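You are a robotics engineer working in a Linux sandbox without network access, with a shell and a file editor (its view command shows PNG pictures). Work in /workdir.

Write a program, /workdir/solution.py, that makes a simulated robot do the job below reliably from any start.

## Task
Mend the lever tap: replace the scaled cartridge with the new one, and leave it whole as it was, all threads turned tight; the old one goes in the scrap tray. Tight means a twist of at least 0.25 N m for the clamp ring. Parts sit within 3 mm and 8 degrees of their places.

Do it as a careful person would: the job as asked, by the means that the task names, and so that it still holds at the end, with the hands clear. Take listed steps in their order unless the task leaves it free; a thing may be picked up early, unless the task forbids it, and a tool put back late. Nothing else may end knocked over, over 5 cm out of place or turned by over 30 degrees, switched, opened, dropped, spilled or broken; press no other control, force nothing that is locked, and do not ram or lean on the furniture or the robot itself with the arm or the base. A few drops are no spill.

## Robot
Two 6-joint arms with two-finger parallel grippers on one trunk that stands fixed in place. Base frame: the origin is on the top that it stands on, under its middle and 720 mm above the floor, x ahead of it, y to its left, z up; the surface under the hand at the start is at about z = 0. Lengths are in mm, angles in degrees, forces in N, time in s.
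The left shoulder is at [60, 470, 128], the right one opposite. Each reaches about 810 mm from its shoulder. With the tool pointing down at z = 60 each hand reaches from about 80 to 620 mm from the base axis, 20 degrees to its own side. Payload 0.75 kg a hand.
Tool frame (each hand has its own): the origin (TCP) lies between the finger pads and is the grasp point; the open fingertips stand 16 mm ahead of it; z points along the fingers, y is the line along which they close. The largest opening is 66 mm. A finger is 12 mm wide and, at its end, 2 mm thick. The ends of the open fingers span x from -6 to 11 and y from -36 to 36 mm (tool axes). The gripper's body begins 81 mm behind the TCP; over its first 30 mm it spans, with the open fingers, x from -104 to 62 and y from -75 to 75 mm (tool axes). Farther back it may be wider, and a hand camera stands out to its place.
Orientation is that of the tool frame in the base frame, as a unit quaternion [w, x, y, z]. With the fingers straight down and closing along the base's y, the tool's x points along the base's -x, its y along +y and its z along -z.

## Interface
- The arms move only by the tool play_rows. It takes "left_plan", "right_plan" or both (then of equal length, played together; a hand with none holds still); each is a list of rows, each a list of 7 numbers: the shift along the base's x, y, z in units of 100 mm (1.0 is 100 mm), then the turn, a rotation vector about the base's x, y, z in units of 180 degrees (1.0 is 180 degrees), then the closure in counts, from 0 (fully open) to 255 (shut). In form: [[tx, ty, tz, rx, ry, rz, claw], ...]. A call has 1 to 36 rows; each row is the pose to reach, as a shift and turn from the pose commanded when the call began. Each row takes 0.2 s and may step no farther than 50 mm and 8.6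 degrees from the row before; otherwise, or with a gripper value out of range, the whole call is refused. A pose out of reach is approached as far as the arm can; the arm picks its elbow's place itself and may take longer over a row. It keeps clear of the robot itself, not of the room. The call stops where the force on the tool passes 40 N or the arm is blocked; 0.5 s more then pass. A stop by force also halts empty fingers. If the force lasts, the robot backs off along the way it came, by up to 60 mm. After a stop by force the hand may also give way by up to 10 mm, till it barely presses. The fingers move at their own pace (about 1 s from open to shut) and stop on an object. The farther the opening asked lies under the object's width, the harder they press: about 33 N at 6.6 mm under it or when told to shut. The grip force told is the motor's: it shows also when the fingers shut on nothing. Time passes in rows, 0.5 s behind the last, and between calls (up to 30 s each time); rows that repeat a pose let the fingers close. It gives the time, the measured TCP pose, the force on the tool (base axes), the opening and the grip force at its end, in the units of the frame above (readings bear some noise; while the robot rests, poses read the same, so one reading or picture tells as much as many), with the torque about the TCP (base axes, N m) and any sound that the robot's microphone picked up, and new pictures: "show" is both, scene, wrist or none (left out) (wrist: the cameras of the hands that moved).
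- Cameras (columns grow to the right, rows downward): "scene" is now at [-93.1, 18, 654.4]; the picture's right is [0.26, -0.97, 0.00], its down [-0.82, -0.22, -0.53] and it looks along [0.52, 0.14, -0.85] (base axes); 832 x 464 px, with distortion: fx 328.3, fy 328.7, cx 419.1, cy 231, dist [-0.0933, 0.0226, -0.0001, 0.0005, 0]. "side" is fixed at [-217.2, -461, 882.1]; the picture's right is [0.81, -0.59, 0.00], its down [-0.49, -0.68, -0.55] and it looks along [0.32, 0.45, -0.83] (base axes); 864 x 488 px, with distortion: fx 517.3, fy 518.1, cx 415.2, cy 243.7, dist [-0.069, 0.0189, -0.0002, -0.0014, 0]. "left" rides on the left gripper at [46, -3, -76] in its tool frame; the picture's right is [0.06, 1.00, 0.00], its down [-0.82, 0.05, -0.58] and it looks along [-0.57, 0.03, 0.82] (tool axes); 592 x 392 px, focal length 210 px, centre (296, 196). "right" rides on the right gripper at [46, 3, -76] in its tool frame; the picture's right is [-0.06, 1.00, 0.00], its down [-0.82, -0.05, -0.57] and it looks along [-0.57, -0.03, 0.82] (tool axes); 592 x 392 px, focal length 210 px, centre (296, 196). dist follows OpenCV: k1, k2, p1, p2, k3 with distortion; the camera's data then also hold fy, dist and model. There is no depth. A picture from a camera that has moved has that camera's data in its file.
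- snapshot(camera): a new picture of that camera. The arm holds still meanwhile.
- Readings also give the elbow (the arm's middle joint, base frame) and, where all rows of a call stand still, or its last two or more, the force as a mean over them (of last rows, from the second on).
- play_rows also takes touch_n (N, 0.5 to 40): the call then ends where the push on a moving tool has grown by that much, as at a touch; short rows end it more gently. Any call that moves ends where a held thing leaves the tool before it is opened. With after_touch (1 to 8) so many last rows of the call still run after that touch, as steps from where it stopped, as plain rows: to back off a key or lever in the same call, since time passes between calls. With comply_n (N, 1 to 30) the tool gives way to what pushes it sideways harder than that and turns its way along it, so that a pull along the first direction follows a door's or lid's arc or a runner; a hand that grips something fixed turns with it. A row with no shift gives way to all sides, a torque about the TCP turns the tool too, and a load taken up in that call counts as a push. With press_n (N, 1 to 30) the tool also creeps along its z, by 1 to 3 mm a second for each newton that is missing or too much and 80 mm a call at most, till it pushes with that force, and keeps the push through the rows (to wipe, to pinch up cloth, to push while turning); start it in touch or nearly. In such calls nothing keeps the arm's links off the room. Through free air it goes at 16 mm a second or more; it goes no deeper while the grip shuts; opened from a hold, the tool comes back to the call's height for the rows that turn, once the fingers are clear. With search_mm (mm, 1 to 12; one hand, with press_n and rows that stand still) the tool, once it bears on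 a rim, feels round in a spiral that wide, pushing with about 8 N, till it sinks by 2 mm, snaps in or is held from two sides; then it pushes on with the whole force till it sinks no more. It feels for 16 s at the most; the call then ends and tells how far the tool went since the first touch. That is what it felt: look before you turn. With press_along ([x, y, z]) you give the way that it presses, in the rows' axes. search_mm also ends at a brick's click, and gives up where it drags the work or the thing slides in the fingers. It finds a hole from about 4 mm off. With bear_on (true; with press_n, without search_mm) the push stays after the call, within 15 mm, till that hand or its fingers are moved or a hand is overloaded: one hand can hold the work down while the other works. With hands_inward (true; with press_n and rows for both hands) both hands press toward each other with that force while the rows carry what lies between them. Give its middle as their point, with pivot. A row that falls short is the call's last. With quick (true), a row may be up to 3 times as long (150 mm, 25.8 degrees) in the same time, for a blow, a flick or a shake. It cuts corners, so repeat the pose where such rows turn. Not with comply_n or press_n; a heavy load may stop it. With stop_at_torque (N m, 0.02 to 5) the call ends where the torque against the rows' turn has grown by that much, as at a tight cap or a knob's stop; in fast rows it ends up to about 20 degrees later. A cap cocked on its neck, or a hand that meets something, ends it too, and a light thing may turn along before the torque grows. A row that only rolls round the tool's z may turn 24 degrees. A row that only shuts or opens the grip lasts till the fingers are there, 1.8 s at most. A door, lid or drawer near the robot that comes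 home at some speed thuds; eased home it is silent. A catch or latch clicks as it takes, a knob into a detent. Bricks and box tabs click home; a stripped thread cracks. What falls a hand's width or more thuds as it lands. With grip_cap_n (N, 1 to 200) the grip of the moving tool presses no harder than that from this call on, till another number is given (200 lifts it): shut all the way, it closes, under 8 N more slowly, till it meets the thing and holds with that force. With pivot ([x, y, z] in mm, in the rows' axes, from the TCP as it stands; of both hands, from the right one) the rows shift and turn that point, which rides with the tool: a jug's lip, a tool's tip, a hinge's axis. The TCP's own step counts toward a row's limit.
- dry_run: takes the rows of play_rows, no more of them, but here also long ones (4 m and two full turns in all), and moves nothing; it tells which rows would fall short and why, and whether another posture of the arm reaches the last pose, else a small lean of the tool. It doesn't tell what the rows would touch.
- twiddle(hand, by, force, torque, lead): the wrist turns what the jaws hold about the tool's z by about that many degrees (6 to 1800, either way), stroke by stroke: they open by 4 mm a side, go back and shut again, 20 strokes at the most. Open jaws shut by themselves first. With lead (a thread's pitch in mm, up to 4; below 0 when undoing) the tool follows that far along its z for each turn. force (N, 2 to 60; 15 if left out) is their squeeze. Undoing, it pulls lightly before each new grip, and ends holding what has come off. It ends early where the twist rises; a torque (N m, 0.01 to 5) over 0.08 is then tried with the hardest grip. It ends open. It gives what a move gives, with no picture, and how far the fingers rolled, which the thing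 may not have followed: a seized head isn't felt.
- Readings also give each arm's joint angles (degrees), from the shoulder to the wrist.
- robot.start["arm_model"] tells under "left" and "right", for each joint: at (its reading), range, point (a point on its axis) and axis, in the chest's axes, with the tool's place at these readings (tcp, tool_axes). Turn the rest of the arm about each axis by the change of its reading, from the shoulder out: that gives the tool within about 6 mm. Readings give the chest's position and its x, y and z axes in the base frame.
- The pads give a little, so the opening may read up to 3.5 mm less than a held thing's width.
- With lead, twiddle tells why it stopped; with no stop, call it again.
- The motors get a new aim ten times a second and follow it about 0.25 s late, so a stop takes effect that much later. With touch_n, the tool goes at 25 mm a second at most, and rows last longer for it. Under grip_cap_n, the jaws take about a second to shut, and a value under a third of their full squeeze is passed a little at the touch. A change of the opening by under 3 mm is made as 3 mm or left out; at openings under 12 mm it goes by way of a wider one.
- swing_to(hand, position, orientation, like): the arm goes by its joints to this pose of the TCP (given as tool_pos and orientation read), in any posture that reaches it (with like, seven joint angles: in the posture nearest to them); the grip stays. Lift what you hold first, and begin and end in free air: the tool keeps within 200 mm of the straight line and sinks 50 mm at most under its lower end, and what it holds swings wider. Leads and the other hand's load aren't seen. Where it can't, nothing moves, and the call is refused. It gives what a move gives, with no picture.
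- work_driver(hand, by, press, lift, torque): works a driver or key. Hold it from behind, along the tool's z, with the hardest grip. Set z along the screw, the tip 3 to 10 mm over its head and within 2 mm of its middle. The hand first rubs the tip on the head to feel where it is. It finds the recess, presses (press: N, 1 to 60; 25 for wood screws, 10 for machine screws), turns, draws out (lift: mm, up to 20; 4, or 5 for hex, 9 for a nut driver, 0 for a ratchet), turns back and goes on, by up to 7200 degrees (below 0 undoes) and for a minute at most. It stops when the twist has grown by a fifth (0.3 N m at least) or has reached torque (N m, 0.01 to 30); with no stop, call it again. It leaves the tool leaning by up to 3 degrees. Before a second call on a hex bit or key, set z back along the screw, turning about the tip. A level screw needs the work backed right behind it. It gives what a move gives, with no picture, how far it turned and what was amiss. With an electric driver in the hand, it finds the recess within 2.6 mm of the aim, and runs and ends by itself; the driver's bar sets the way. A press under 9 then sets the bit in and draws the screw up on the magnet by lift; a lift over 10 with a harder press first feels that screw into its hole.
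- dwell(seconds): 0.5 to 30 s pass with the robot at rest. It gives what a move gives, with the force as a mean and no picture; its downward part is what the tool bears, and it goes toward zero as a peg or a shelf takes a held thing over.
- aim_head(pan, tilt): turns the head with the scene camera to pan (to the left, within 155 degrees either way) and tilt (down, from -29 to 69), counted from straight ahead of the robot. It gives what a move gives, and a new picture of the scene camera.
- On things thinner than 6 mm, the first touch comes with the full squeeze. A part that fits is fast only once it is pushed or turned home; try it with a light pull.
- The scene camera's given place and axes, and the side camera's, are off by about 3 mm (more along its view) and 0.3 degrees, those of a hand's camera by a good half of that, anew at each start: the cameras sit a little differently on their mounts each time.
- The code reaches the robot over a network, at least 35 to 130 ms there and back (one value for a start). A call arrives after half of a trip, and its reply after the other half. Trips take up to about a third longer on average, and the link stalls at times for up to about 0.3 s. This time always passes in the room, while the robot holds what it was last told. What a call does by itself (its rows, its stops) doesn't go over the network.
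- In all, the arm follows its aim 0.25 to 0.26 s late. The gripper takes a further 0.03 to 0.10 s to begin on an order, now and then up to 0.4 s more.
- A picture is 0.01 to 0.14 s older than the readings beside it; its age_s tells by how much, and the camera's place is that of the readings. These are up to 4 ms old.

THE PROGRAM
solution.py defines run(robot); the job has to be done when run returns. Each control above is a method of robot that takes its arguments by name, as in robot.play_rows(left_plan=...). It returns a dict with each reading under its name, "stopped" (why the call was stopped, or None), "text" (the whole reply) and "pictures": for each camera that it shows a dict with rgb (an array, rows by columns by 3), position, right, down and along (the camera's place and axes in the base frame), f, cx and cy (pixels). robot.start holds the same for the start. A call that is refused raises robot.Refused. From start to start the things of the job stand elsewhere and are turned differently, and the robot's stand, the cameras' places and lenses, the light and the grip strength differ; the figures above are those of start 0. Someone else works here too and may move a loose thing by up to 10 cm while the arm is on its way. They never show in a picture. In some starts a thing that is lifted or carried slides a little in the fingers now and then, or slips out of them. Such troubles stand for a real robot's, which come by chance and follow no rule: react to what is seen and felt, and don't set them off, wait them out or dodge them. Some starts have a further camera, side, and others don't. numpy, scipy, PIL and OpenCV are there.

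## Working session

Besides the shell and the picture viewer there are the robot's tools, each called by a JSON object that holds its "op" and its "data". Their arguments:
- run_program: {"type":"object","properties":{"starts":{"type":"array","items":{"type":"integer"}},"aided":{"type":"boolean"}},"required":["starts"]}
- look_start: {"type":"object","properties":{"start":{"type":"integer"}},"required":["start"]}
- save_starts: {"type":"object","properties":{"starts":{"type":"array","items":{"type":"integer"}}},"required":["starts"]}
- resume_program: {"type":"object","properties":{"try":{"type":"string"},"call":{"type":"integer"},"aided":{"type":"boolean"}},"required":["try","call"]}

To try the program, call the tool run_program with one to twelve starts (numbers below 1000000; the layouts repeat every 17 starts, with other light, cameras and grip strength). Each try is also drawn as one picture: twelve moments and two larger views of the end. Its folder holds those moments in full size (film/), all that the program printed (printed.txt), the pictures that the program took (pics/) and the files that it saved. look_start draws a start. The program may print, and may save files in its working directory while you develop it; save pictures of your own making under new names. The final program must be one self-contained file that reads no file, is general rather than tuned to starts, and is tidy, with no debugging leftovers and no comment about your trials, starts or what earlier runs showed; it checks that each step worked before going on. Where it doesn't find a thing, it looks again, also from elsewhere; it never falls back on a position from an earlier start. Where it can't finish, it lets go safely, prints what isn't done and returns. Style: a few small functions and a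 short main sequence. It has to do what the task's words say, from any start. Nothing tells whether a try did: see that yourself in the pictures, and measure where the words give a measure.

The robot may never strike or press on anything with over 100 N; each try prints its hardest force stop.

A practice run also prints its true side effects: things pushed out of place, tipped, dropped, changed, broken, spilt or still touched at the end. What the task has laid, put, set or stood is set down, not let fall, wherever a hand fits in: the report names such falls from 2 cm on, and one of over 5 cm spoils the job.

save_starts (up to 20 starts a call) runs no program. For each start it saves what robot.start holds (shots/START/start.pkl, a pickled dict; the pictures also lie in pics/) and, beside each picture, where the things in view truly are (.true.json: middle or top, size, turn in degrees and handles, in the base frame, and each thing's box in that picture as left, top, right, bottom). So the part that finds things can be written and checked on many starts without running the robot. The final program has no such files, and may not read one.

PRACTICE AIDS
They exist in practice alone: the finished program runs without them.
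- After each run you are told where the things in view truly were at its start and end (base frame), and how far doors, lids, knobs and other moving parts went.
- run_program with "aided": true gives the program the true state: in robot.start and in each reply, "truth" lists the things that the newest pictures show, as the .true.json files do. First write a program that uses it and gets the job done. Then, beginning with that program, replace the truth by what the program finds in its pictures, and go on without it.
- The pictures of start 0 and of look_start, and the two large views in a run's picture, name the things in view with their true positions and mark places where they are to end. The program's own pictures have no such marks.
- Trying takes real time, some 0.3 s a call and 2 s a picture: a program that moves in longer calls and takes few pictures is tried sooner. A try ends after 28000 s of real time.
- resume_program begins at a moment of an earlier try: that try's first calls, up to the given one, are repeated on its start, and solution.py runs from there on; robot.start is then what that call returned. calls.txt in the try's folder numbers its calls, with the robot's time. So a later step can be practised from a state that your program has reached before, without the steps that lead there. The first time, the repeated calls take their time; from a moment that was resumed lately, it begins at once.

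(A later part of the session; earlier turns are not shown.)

```bash
cd /workdir && ls && wc -l core.py parts.py arm.py job.py devhooks.py build.py && cat build.py && cat core.py
```

```text
__pycache__
arm.py
build.py
core.py
dev.py
devhooks.py
job.py
lib0.py
old
parts.py
pics
runs
shots
solution.py
start0
tmp
tools
  269 core.py
  114 parts.py
  201 arm.py
  710 job.py
   32 devhooks.py
    6 build.py
 1332 total
import sys,re
final='final' in sys.argv
s=''.join(re.sub(r'^from \w+ import \*\n','\n',open(f'/workdir/{f}.py').read()) for f in ('core','parts','arm','job'))
if final: s=''.join(l for l in s.splitlines(True) if '# DEV' not in l)
else: s=open('/workdir/devhooks.py').read()+s+''.join('\n'+open(f).read() for f in sys.argv[1:])
open('/workdir/solution.py','w').write(s)
from contextlib import suppress

import cv2
import numpy as np
from scipy.ndimage import gaussian_filter1d
from scipy.spatial.transform import Rotation

ORIGIN = np.zeros(3)
UP = np.array([0.0, 0.0, 1.0])
DOWN = np.diag([-1.0, 1.0, -1.0])


class Trouble(Exception):
    """A step of the job did not work."""


# ---------------------------------------------------------------- geometry

def turn(rotvec):
    return Rotation.from_rotvec(rotvec, degrees=True).as_matrix()


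def rotvec(matrix):
    return Rotation.from_matrix(matrix).as_rotvec(degrees=True)


def upright(yaw, lean=0.0):
    """The tool's axes with the fingers down, turned by yaw and leant about their closing line."""
    return turn(yaw * UP) @ DOWN @ turn([0, lean, 0])


def yaw_of(axes):
    return np.degrees(np.arctan2(-axes[0, 1], axes[1, 1]))


def lean_of(axes):
    return np.degrees(np.arctan2(axes[2, 0], -axes[2, 2]))


def tilt_of(axes):
    return np.degrees(np.arccos(np.clip(axes[2, 2], -1, 1)))


def wrap(angle, period=360.0):
    return (angle + period / 2) % period - period / 2


def heading(angle):
    angle = np.radians(angle)
    return np.stack([np.cos(angle), np.sin(angle), 0 * angle], -1)


def apart(a, b):
    """The level distance between two places."""
    return np.hypot(*np.moveaxis(np.subtract(a, b)[..., :2], -1, 0))


def grid(xs, ys, z=0.0):
    return np.stack(np.meshgrid(xs, ys, [z], indexing="ij"), -1)[:, :, 0].astype(float)


class Pose:
    """A place and its axes (columns)."""

    def __init__(self, at, axes=np.eye(3)):
        self.at, self.axes = np.array(at, float), np.array(axes, float)

    def __matmul__(self, other):
        if isinstance(other, Pose):
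            return Pose(self @ other.at, self.axes @ other.axes)
        return np.asarray(other, float) @ self.axes.T + self.at

    def inverse(self):
        return Pose(-self.axes.T @ self.at, self.axes.T)

    def moved(self, step):
        """Shifted by step[:3] and turned about its own place by step[3:]."""
        return Pose(self.at + step[:3], turn(step[3:]) @ self.axes if len(step) > 3 else self.axes)

    def turned(self, yaw):
        return self.moved(np.r_[0, 0, 0, yaw * UP])

    def level(self, z):
        return Pose([*self.at[:2], z], self.axes)

    def to(self, other):
        return np.r_[other.at - self.at, rotvec(other.axes @ self.axes.T)]


class Chain:
    """Kinematics of one arm's six moving joints."""
    MOVING = [0, 1, 3, 4, 5, 6]

    def __init__(self, model, chest):
        self.home, self.limits, axes, points = (
            np.array(model[key], float)[self.MOVING] for key in ("at", "range", "axis", "point"))
        self.axes = axes / np.linalg.norm(axes, axis=1, keepdims=True)
        self.points = points + chest
        self.tool = Pose(np.add(model["tcp"], chest), turn(rotvec(np.transpose(model["tool_axes"]))))

    def forward(self, joints):
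        """The tool's pose and its Jacobian (mm and degrees per degree)."""
        link, axes, points = Pose([0, 0, 0]), [], []
        for axis, point, bend in zip(self.axes, self.points, turn(self.axes * (joints - self.home)[:, None])):
            axes.append(link.axes @ axis)
            points.append(link @ point)
            link = link @ Pose(point - bend @ point, bend)
        tool = link @ self.tool
        return tool, np.c_[np.radians(np.cross(axes, tool.at - points)), axes].T

    def solve(self, goal, joints):
        """The joint angles for a pose, from a guess nearby; None if there are none."""
        for _ in range(40):
            tool, jacobian = self.forward(joints)
            miss = tool.to(goal)
            if np.abs(miss).max() < 0.01:
                return joints
            step = np.linalg.lstsq(jacobian, miss, rcond=1e-4)[0]
            joints = joints + step / max(1.0, np.abs(step).max() / 25)
        return None


# ---------------------------------------------------------------- pictures

class View:
    """A picture with its lens and the pose of its camera."""

    def __init__(self, picture):
        self.rgb = np.asarray(picture["rgb"], np.float32)
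        axes = np.transpose([picture["right"], picture["down"], picture["along"]])
        self.pose = Pose(picture["position"], turn(rotvec(axes)))
        self.focal = np.array([picture["f"], picture.get("fy", picture["f"])])
        self.centre = np.array([picture["cx"], picture["cy"]]) - 0.5
        self.dist = np.array(picture.get("dist", np.zeros(5)), float)
        smooth = cv2.GaussianBlur(self.rgb, (0, 0), 0.7)
        self.slopes = [np.gradient(smooth, axis=axis) for axis in (1, 0)]

    def project(self, points, pose=None):
        local = (pose or self.pose).inverse() @ points
        x, y = np.moveaxis(local[..., :2] / np.maximum(local[..., 2:], 1.0), -1, 0)
        k1, k2, p1, p2, k3 = self.dist
        r2 = x * x + y * y
        radial = 1 + r2 * (k1 + r2 * (k2 + r2 * k3))
        bent = np.stack([x * radial + 2 * p1 * x * y + p2 * (r2 + 2 * x * x),
                         y * radial + 2 * p2 * x * y + p1 * (r2 + 2 * y * y)], -1)
        return bent * self.focal + self.centre

    def colours(self, pixels):
        """The colours at a 2-D array of pixel places; black outside the picture."""
        return cv2.remap(self.rgb, pixels.astype(np.float32), None, cv2.INTER_CUBIC)

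    def inside(self, pixels, margin=2):
        return ((pixels > margin) & (pixels < np.array(self.rgb.shape[1::-1]) - 1 - margin)).all(-1)


# A cue says how the colour changes across an edge, going outward: weights of
# red, green and blue, scaled so that 1 is a faint edge. ANY takes every change.
ONTO_TABLE = np.array([-1.0, 1.0, 0.0]) / 4
OFF_DARK = np.array([1.0, 1.0, 1.0]) / 20
OFF_BRASS = np.array([-1.0, 0.0, 1.0]) / 5
OFF_BLUE = np.array([0.0, 1.0, -1.0]) / 4
OFF_RED = np.array([-1.0, 1.0, 0.0]) / 12
ANY = None
STEP = 0.25


def normals_of(pixels):
    along = np.gradient(pixels, axis=0)
    return along[:, ::-1] * [-1, 1] / (np.linalg.norm(along, axis=1, keepdims=True) + 1e-9)


def strength_of(slope, cue):
    return np.linalg.norm(slope, axis=-1) / 12 if cue is None else np.maximum(slope @ cue, 0)


def likeness(view, outline, place, shifts=np.zeros((1, 3))):
    """How well the picture's edges run along an outline, up to 1, for each shift of its place."""
    scores = []
    for edge, cue in outline:
        nx, ny = normals_of(view.project(place @ edge)).T[..., None]
        spots = view.project(place @ edge + shifts[:, None]).astype(np.float32)
        gx, gy = (cv2.remap(slope, spots, None, cv2.INTER_LINEAR) for slope in view.slopes)
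        across, along = strength_of(gx * nx + gy * ny, cue) ** 2, strength_of(gx * ny - gy * nx, cue) ** 2
        scores.append((across - along) / (across + along + 0.3))
    return np.hstack(scores).mean(1)


def scan(view, edges, guesses, span, step):
    """For each guess, the best level shift within span mm, as (likeness, pose); the best first."""
    offsets, found = grid(*[np.arange(-span, span + 0.1, step)] * 2).reshape(-1, 3), []
    for guess in guesses:
        if view.inside(view.project(guess.at), -20):
            scores = likeness(view, edges(guess.inverse() @ view.pose.at), guess, offsets)
            found.append((scores.max(), guess.moved(offsets[scores.argmax()])))
    return sorted(found, key=lambda entry: -entry[0])


def measure(model, x, spread, reach):
    """Edge strengths across a model's outlines, and how each parameter shifts those."""
    strokes, across, strength = model(x), np.arange(-reach, reach + STEP / 2, STEP), []
    normals = [normals_of(pixels) for _, pixels, _ in strokes]
    for (view, pixels, cue), normal in zip(strokes, normals):
        colours = view.colours(pixels[:, None] + across[:, None] * normal[:, None])
        slope = gaussian_filter1d(colours, 0.6 / STEP, axis=1, order=1) / STEP
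        strength.append(strength_of(slope, cue) * view.inside(pixels)[:, None])
    flat = lambda found: np.vstack([pixels for _, pixels, _ in found])
    shifts = [((flat(model(x + 0.01 * step)) - flat(strokes)) * np.vstack(normals)).sum(1) * 100
              for step in np.diag(spread)]
    return np.vstack(strength), np.transpose(shifts)


def best_guess(strength, shifts, reach):
    """The parameters (in spreads) that lay the outlines on most edges, by a narrowing search."""
    random = np.random.default_rng(0)
    rows = np.arange(len(strength))
    soft = strength ** 2 / (1 + strength ** 2)
    guesses, width = np.zeros((1, shifts.shape[1])), 1.0
    sway = np.sqrt((shifts ** 2).sum(1).mean())
    for _ in range(7):
        blurred = gaussian_filter1d(soft, max(0.5, 0.2 * width * sway) / STEP, axis=1, mode="constant")
        guesses = np.repeat(guesses, 1500 // len(guesses), axis=0)
        guesses = guesses + width * random.normal(size=guesses.shape)
        places = np.clip((guesses @ shifts.T + reach) / STEP + 0.5, 0, soft.shape[1] - 1).astype(int)
        score = blurred[rows, places].mean(1) * np.exp(-0.01 * (guesses ** 2).sum(1))
        guesses, width = guesses[np.argsort(-score)[:15]], width * 0.55
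    return guesses[0]


def fit(model, spread, reach=0.0):
    """The parameters that lay a model's outlines on the edges in its pictures.

    model(x) lists strokes (view, pixels, cue), each running anticlockwise round its thing;
    x is near zero, within about spread. With a reach (pixels) a wide search comes first.
    """
    spread = np.array(spread, float)
    x = np.zeros(len(spread))
    if reach:
        x = best_guess(*measure(model, x, spread, reach), reach)
    for window in (2.0, 1.0):
        strength, shifts = measure(model, x * spread, spread, 5.0)
        across, rows, step = np.arange(-5.0, 5.1, STEP), np.arange(len(strength)), np.zeros(len(x))
        peaks = np.zeros_like(strength)
        peaks[:, 1:-1] = (strength[:, 1:-1] >= strength[:, :-2]) & (strength[:, 1:-1] > strength[:, 2:])
        peaks *= strength ** 2 / (1 + strength ** 2)
        for _ in range(8):
            near = peaks * np.exp(-0.5 * ((across - (shifts @ step)[:, None]) / window) ** 2)
            pick = np.clip(near.argmax(1), 1, len(across) - 2)
            low, top, high = (strength[rows, pick + k] for k in (-1, 0, 1))
            found = across[pick] + STEP * np.clip(0.5 * (high - low) / (2 * top - low - high + 1e-9), -1, 1)
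            miss = found - shifts @ step
            weight = near[rows, pick] / (1 + (miss / (0.5 * window)) ** 2) / 0.6 ** 2
            step = np.linalg.solve(shifts.T * weight @ shifts + np.eye(len(x)), shifts.T * weight @ found - x)
        x = x + step
    return x * spread


def locate(view, edges, guess, spread, frame=None):
    """The pose near guess whose edges lie on the picture's, as (likeness, pose).

    spread bounds the shifts along and the turns about the axes of frame (or of guess).
    """
    frame, found = frame or guess, []
    for reach in (0.0, 22.0):
        outline, local = edges(guess.inverse() @ view.pose.at), frame.inverse() @ guess
        placed = lambda x: frame @ Pose(x[:3], turn(x[3:])) @ local
        pose = placed(fit(lambda x: [(view, view.project(placed(x) @ edge), cue) for edge, cue in outline],
                          spread, reach))
        found.append((likeness(view, outline, pose)[0], pose))
    return max(found, key=lambda entry: entry[0])
```

```bash
cd /workdir && cat parts.py
```

```text
from core import *

# ---------------------------------------------------------------- shapes (mm)

RIM = 103.0
STEM_TOP = 141.0
PLATE_TOP = 19.5
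TRAY_FLOOR = 4.0


def line(a, b, count):
    return np.linspace(a, b, count)


def arc(radius, height, start=0.0, end=360.0, count=40):
    """Points on a level circle, anticlockwise seen from above."""
    return radius * heading(start + (np.arange(count) + 0.5) * (end - start) / count) + height * UP


def facing(eye, radius, height, half, count=24):
    """The part of a level circle that is nearest to the eye, or with half below 0 farthest."""
    middle = np.degrees(np.arctan2(eye[1], eye[0])) + (180 if half < 0 else 0)
    return arc(radius, height, middle - abs(half), middle + abs(half), count)


def box_edges(eye, x, y, top, cue):
    """The outline of a box on the table: the foot of each side that faces the eye, else its top."""
    corners, edges = np.array([[x, -y, top], [x, y, top], [-x, y, top], [-x, -y, top]], float), []
    for a, b in zip(corners, np.roll(corners, -1, axis=0)):
        faces_eye = np.cross(b - a, UP) @ (eye - a) > 0
        edges.append((line(0.94 * a + 0.06 * b, 0.06 * a + 0.94 * b, 24) * [1, 1, not faces_eye], cue))
    return edges


def plate_edges(eye):
    return box_edges(eye, 60, 80, PLATE_TOP, ONTO_TABLE)


def tap_edges(eye):
    spout = [line([12, -170, 84], [12, -85, 66], 16), line([-12, -85, 66], [-12, -170, 84], 16)]
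    return plate_edges(eye) + [(edge, ANY) for edge in spout]


def tray_edges(eye):
    return box_edges(eye, 50, 65, 27, OFF_RED)


def leaflet_edges(eye):
    corners = np.array([[65, 210, 132], [0, 210, 0], [0, -210, 0], [65, -210, 132]], float)
    return [(line(0.97 * a + 0.03 * b, 0.03 * a + 0.97 * b, 20), ONTO_TABLE) for a, b in zip(corners, corners[1:])]


def rim_edges(eye):
    return [(arc(24.25, RIM), ANY), (arc(19.9, RIM), ANY)]


def neck_edges(eye):
    return [(facing(eye, 12, 51.2, 150, 30), ANY), (facing(eye, 12, 28.3, 60, 10), ANY),
            (facing(eye, 4.3, 73.8, -70, 10), ANY)]


def cartridge_edges(eye):
    return neck_edges(eye) + [(facing(eye, 17.5, 28.3, 80), ANY), (facing(eye, 17.5, 0, 70), ANY)]


def hexagon_edges(eye):
    corners = arc(20.78, 19.3, -30, 390, 7)
    return [(arc(12.3, 19.3), ANY)] + [(line(0.9 * a + 0.1 * b, 0.1 * a + 0.9 * b, 8), ANY)
                                       for a, b in zip(corners, corners[1:])]


def ring_edges(eye):
    return hexagon_edges(eye) + [(facing(eye, 19.7, 0, 60, 16), ANY)]


def dome_edges(eye):
    return [(arc(20.8, 19), ANY), (arc(12.5, 19, count=30), ANY), (facing(eye, 24.25, 13.4, 70, 16), ANY),
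            (facing(eye, 24.25, 0, 60, 16), ANY)]


def handle_edges(eye):
    return [(arc(19.4, 24.5, -60, 240), ANY), (facing(eye, 21, 0, 70, 16), ANY),
            (line([7.6, -80, 28.2], [7.6, -25, 24], 16), ANY), (line([-7.6, -25, 24], [-7.6, -80, 28.2], 16), ANY)]


class Part:
    """A part of the tap. Its frame lies at its foot, with the tap's axes when it is fitted."""

    def __init__(self, name, edges, height, seat, entry, tips, width, period=0, ahead=4.0, fitted=None, lever=0, top=0, press_width=0):
        self.name, self.height, self.lever, self.top, self.press_width = name, height, lever, top, press_width
        self.edges, self.fitted_edges = edges, fitted or edges
        self.seat = seat        # the height of its foot in the tap
        self.entry = entry      # the height of its foot where it first meets what guides it
        self.tips = tips        # the height of the fingertips over its foot when it is held
        self.width = width      # the opening when it is held
        self.period = period    # the turn after which it looks the same; 0 if it is round
        self.ahead = ahead      # where its axis lies between the pads, along the tool's x
        self.pose = None        # where it was last seen on the table

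    def grasp(self, at, yaw, lean=0.0):
        """The tool's pose for holding the part where it stands upright."""
        axes = upright(yaw, lean)
        return Pose(at + (self.tips + 6) * UP - axes @ [self.ahead, 0, 10], axes)

    def spread(self, shift, rise=1.5, tilt=0.01):
        return [shift, shift, rise, tilt, tilt, 4 if self.period else 0.01]


def tap_parts():
    return (Part("handle", handle_edges, 32, 123, STEM_TOP, 2.0, 40.5, period=360, lever=90, top=26.5, press_width=13),
            Part("dome cover", dome_edges, 19, RIM, 115.5, 2.5, 47.5, top=19, press_width=29),
            Part("clamp ring", ring_edges, 19.3, 96, 118.5, 9.8, 35.4, period=60, ahead=0.0, fitted=hexagon_edges),
            Part("old cartridge", cartridge_edges, 74, 67, RIM, 39, 22.5, fitted=neck_edges),
            Part("new cartridge", cartridge_edges, 74, 67, RIM, 39, 22.5, fitted=neck_edges))
```

```bash
cd /workdir && cat arm.py devhooks.py
```

```text
from parts import *

# ---------------------------------------------------------------- the robot

FULL_OPENING = 66.0
# Degrees that each joint lags: by friction, by the arm's weight, and by the hand's lopsided weight.
DEAD_BAND = np.array([0.12, 0.5, 0.25, 0.07, 0.07, 0.2])
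SAG = np.array([0.0, -0.8, -0.5, 0.0, 0.0, 0.0])
DROOP = np.array([0.0, 0.04, 0.05, 0.3, 0.3, 0.0])


def claw_for(opening):
    return 255 * (1 - min(opening / FULL_OPENING, 1))


class Rig:
    """The robot, its newest reply and the sounds that it has heard."""

    def __init__(self, robot):
        self.robot, self.reply, self.sounds = robot, robot.start, ""

    def call(self, control, **arguments):
        try:
            self.reply = getattr(self.robot, control)(**arguments)
        except self.robot.Refused as refusal:
            raise Trouble(f"the robot refused: {refusal}") from None
        self.sounds += "".join(text for text in self.reply["text"].splitlines() if text.startswith("heard"))
        return self.reply

    def look(self, camera):
        return View(self.robot.snapshot(camera=camera)["pictures"][camera])


class Arm:
    """One arm. Its poses are true ones, as far as its calibration knows them."""

    def __init__(self, rig, side, lean):
        self.rig, self.side = rig, side
        self.chain = Chain(rig.reply["arm_model"][side], np.array(rig.reply["chest position"]))
        self.shoulder = self.chain.points[0]
        self.easy_yaw = -90.0 * np.sign(self.shoulder[1])
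        self.lean = lean                # how it leans at the tap, to reach that far
        self.home = Pose([240, 0.85 * self.shoulder[1], 280], upright(self.easy_yaw))
        self.home_joints = self.chain.solve(self.home, self.read_joints())
        self.offsets = np.zeros(6)      # the true joint angles less the read ones
        self.mount = np.zeros(3)        # the true place of the camera less the stated one, in tool axes
        self.slack = np.zeros(6)        # where each joint stands in its dead band, -1 to 1
        self.claw = 0.0
        self.tap = None                 # the tap's pose as this arm sees it
        self.part = self.held = None    # what it holds, and the pose of that in the tool's frame

    def read(self, name):
        return np.array(self.rig.reply[f"{self.side}_{name}"], float)

    def read_joints(self):
        """The joint angles, made finer by the reading of the tool's pose."""
        angles = self.read("joint angles")[Chain.MOVING]
        axes = Rotation.from_quat(np.roll(self.read("orientation"), -1)).as_matrix()
        solved = self.chain.solve(Pose(self.read("tool_pos"), axes), angles)
        return angles if solved is None else solved

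    def pose(self):
        return self.chain.forward(self.read_joints() + self.offsets)[0]

    def yaw(self, axes):
        return self.easy_yaw + wrap(yaw_of(axes) - self.easy_yaw)

    def reaches(self, pose):
        joints = self.chain.solve(pose, self.home_joints)
        low, high = self.chain.limits.T
        return joints is not None and np.all((joints > low + [3, 3, 14, 3, 3, 3]) & (joints < high - 3))

    def look(self):
        """A picture from the hand; its tool and pose are the true ones of hand and camera."""
        view = self.rig.look(self.side)
        view.joints, view.stated, view.opening = self.read_joints(), view.pose, float(self.read("opening"))
        view.tool, view.pose = self.camera(view, self.offsets)
        keep(self, view)  # DEV
        return view

    def camera(self, view, offsets):
        tool = self.chain.forward(view.joints + offsets)[0]
        camera = tool @ self.chain.forward(view.joints)[0].inverse() @ view.stated
        return tool, camera.moved(tool.axes @ self.mount)

    def plan(self, steps, claw):
        steps = np.array(steps, float)
        return {f"{self.side}_plan": np.c_[steps[:, :3] / 100, steps[:, 3:] / 180, np.full(len(steps), claw)].tolist()}

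    def play(self, steps, **options):
        """Play rows of shifts (mm) and turns (degrees); True if they ran to their end."""
        reply = self.rig.call("play_rows", **self.plan(steps, self.claw), **options)
        trace(self, steps, options)  # DEV
        if self.part and self.read("opening") < self.part.width - 8:
            name, self.part = self.part.name, None
            raise Trouble(f"the {name} slipped out of the fingers")
        return not reply["stopped"]

    def command(self, joints, slack):
        """The pose that has to be commanded for the joints to truly stand so."""
        tool, jacobian = self.chain.forward(joints)
        droop = np.cross(tool.axes[:, 0], UP) @ jacobian[3:] * DROOP
        return self.chain.forward(joints - self.offsets + slack * DEAD_BAND + SAG + droop)[0]

    def steps(self, path):
        """The steps to command for a path of poses, and the joints' slack after them."""
        joints, slack, steps = self.read_joints() + self.offsets, self.slack, []
        start = self.command(joints, slack)
        for pose in path:
            ahead = self.chain.solve(pose, joints)
            if ahead is None:
                raise Trouble(f"the {self.side} hand cannot reach {pose.at.round()}")
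            slack, joints = np.clip(slack + (ahead - joints) / 0.08, -1, 1), ahead
            steps.append(start.to(self.command(joints, slack)))
        return steps, slack

    def can_follow(self, path, opening):
        """Whether the arm gets through a path without meeting the robot or its limits."""
        return all(map(self.reaches, path)) and "fall short" not in self.rig.robot.dry_run(
            **self.plan(self.steps(path)[0], claw_for(opening)))["text"]

    def follow(self, path, **options):
        """Pass through poses, one a row. A push that the hand now exerts stays."""
        steps, self.slack = self.steps(path)
        return self.play(steps + steps[-1:], **options)

    def move(self, *goals, pace=25.0, swing=6.5, **options):
        """Go straight from pose to pose, by at most pace mm and swing degrees a row."""
        path, start = [], self.pose()
        for goal in goals:
            step = start.to(goal)
            count = int(max(np.linalg.norm(step[:3]) / pace, np.linalg.norm(step[3:]) / swing)) + 1
            path += [start.moved(step * k / count) for k in range(1, count + 1)]
            start = goal
        return all(self.follow(path[first:first + 35], **options) for first in range(0, len(path), 35))

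    def rise(self, height, pace=2.0):
        return self.move(self.pose().moved(height * UP), pace=pace)

    def settle(self, goal, within, pace=8.0):
        """Go to a pose in free air and correct till the hand rests within so many mm of it."""
        for attempt in range(10):
            miss = self.pose().to(goal)
            error = max(np.hypot(*miss[:2]), abs(miss[2]) / 1.5, np.linalg.norm(miss[3:]) / 1.5)
            if error < within * (1 + 0.15 * attempt) + 0.5 * max(attempt - 5, 0):
                return
            if not self.move(goal, pace=pace) or (attempt and "out of reach" in self.rig.reply["text"]):
                break
        raise Trouble(f"the {self.side} hand did not get to {goal.at.round()}")

    def grip(self, opening):
        before, self.claw, self.part = self.claw, claw_for(opening), None
        if self.claw != before:
            self.play(np.zeros((1, 6)))
        return float(self.read("opening"))


# ---------------------------------------------------------------- calibration

# The corners of a fingertip as the hand's camera sees them, in tool axes (y: which side).
FINGER = np.array([[18.2, 1, -13.3], [9.0, 1, 16.0], [-1.1, 1, 16.1], [-4.7, 1, -7.0]])
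JOINT_SPREAD = np.array([0.8, 0.8, 1.2, 2.2, 2.2, 1.5])


def finger_edges(opening):
    edges = []
    for side in (1, -1):
        corners = FINGER * [1, side * opening / 2, 1]
        for a, b, share in zip(corners, corners[1:], ((0.5, 0.93), (0.15, 0.85), (0.08, 0.6))):
            edges.append(line(a + share[0] * (b - a), a + share[1] * (b - a), 10)[::side])
    return edges


def fit_mount(arm, views):
    """Find the camera's true place on the hand from the fingers in its pictures."""
    def fingers(x):
        return [(view, view.project(view.tool @ edge, view.pose.moved(view.tool.axes @ x)), OFF_DARK)
                for view in views for edge in finger_edges(view.opening)]

    arm.mount = arm.mount + fit(fingers, [1.5, 1.5, 2], 9)


def fit_joints(arm, views, top):
    """Find the joints' offsets and the tap's pose from its plate and top; gives the likeness."""
    def placed(x):
        return arm.tap.moved(np.r_[x[6:8], 0, 0, 0, x[8]])

    def strokes(x):
        cameras = [arm.camera(view, arm.offsets + x[:6])[1] for view in views]
        return [(view, view.project(placed(x) @ edge, camera), cue)
                for view, camera, outline in zip(views, cameras, outlines) for edge, cue in outline]

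    spread, x = np.r_[JOINT_SPREAD, 2.5, 2.5, 0.7], np.zeros(9)
    for edges, scale, reach in (([], 1, 35), ([], 0.5, 18), (top, 0.3, 12), (top, 1, 0)):
        outlines = [plate_edges(placed(x).inverse() @ view.pose.at) + edges for view in views]
        x = x + fit(lambda y: strokes(x + y), scale * spread, reach)
    arm.offsets, arm.tap = arm.offsets + x[:6], placed(x)
    for view in views:
        view.tool, view.pose = arm.camera(view, arm.offsets)
    note('cal', arm.side, arm.mount, arm.offsets, arm.tap.at, [[round(float(likeness(v, o, arm.tap)[0]), 2) for o in (oo[:4], oo[4:])] for v, oo in zip(views, outlines)])  # DEV
    return np.mean([likeness(view, outline, arm.tap) for view, outline in zip(views, outlines)])
import pickle as _pickle, builtins as _b, os as _os, copy as _copy
import numpy as _np
_np.set_printoptions(precision=1,suppress=True,linewidth=200)
_S=dict(n=0,pic=0,rig=None)
def _f(a):
    if isinstance(a,(float,_np.floating)): return '%.2f'%a
    if isinstance(a,_np.ndarray): return '%.1f'%a if a.ndim==0 else '['+' '.join('%.1f'%q for q in a.ravel())+']'
    return str(a)
def note(*a):
    with open('log.txt','a') as f: print('#%d'%_S['n'],*map(_f,a),file=f)
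def _extra(o):
    K=('time_s','left_','right_','left joints','right joints','chest','head pan','stops so')
    return ' | '.join(l.replace('the force on the tool changed by as much as was asked','touch').split('; the commanded')[0] for l in o['text'].split('\n') if not l.startswith(K) and l.strip())[:260]
def trace(arm,steps,options):
    with open('moves.pkl','ab') as f: _pickle.dump(dict(n=_S['n'],side=arm.side,steps=_np.array(steps),options=options,claw=arm.claw,q=arm.read_joints(),w=_np.r_[arm.read('ft_force'),arm.read('torque')],extra=_extra(arm.rig.reply),slack=arm.slack,offsets=arm.offsets,part=arm.part and arm.part.name),f)
    e=_extra(arm.rig.reply);p=arm.pose()
    with open('trace.txt','a') as f: print(_S['n'],arm.side[0],_f(p.at),_f(_np.degrees(p.axes[:2,2])),_f(arm.yaw(p.axes)),'F',_f(arm.read('ft_force')),'Tz %.2f'%arm.read('torque')[2],'o',arm.read('opening'),arm.read('grasp_force'),e,file=f)
    if e and 'touch' not in e and 'torque grew' not in e: note('  >>',_f(p.at),e)
def keep(arm,view):
    v=_copy.copy(view);v.rgb=view.rgb.astype('uint8');v.slopes=None
    d=dict(rgb=v.rgb,pose=(v.pose.at,v.pose.axes),tool=(v.tool.at,v.tool.axes),stated=(v.stated.at,v.stated.axes),joints=v.joints,opening=v.opening,focal=v.focal,centre=v.centre,offsets=arm.offsets,mount=arm.mount,truth=_S.get('truth'),side=arm.side,tap=arm.tap and (arm.tap.at,arm.tap.axes),held=arm.part and (arm.part.name,arm.held.at,arm.held.axes))
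    _pickle.dump(d,open('v%03d.pkl'%_S['n'],'wb'))
def mark(job,name):
    if not isinstance(job.rig.robot,_Count): job.rig.robot=_Count(job.rig.robot)
    note('==',name)
class _Count:
    def __init__(s,r): s.r=r;s.Refused=r.Refused;s.start=r.start
    def __getattr__(s,name):
        f=getattr(s.r,name)
        def g(**kw):
            o=f(**kw);_S['n']+=1;_S['truth']=o.get('truth');return o
        return g
```

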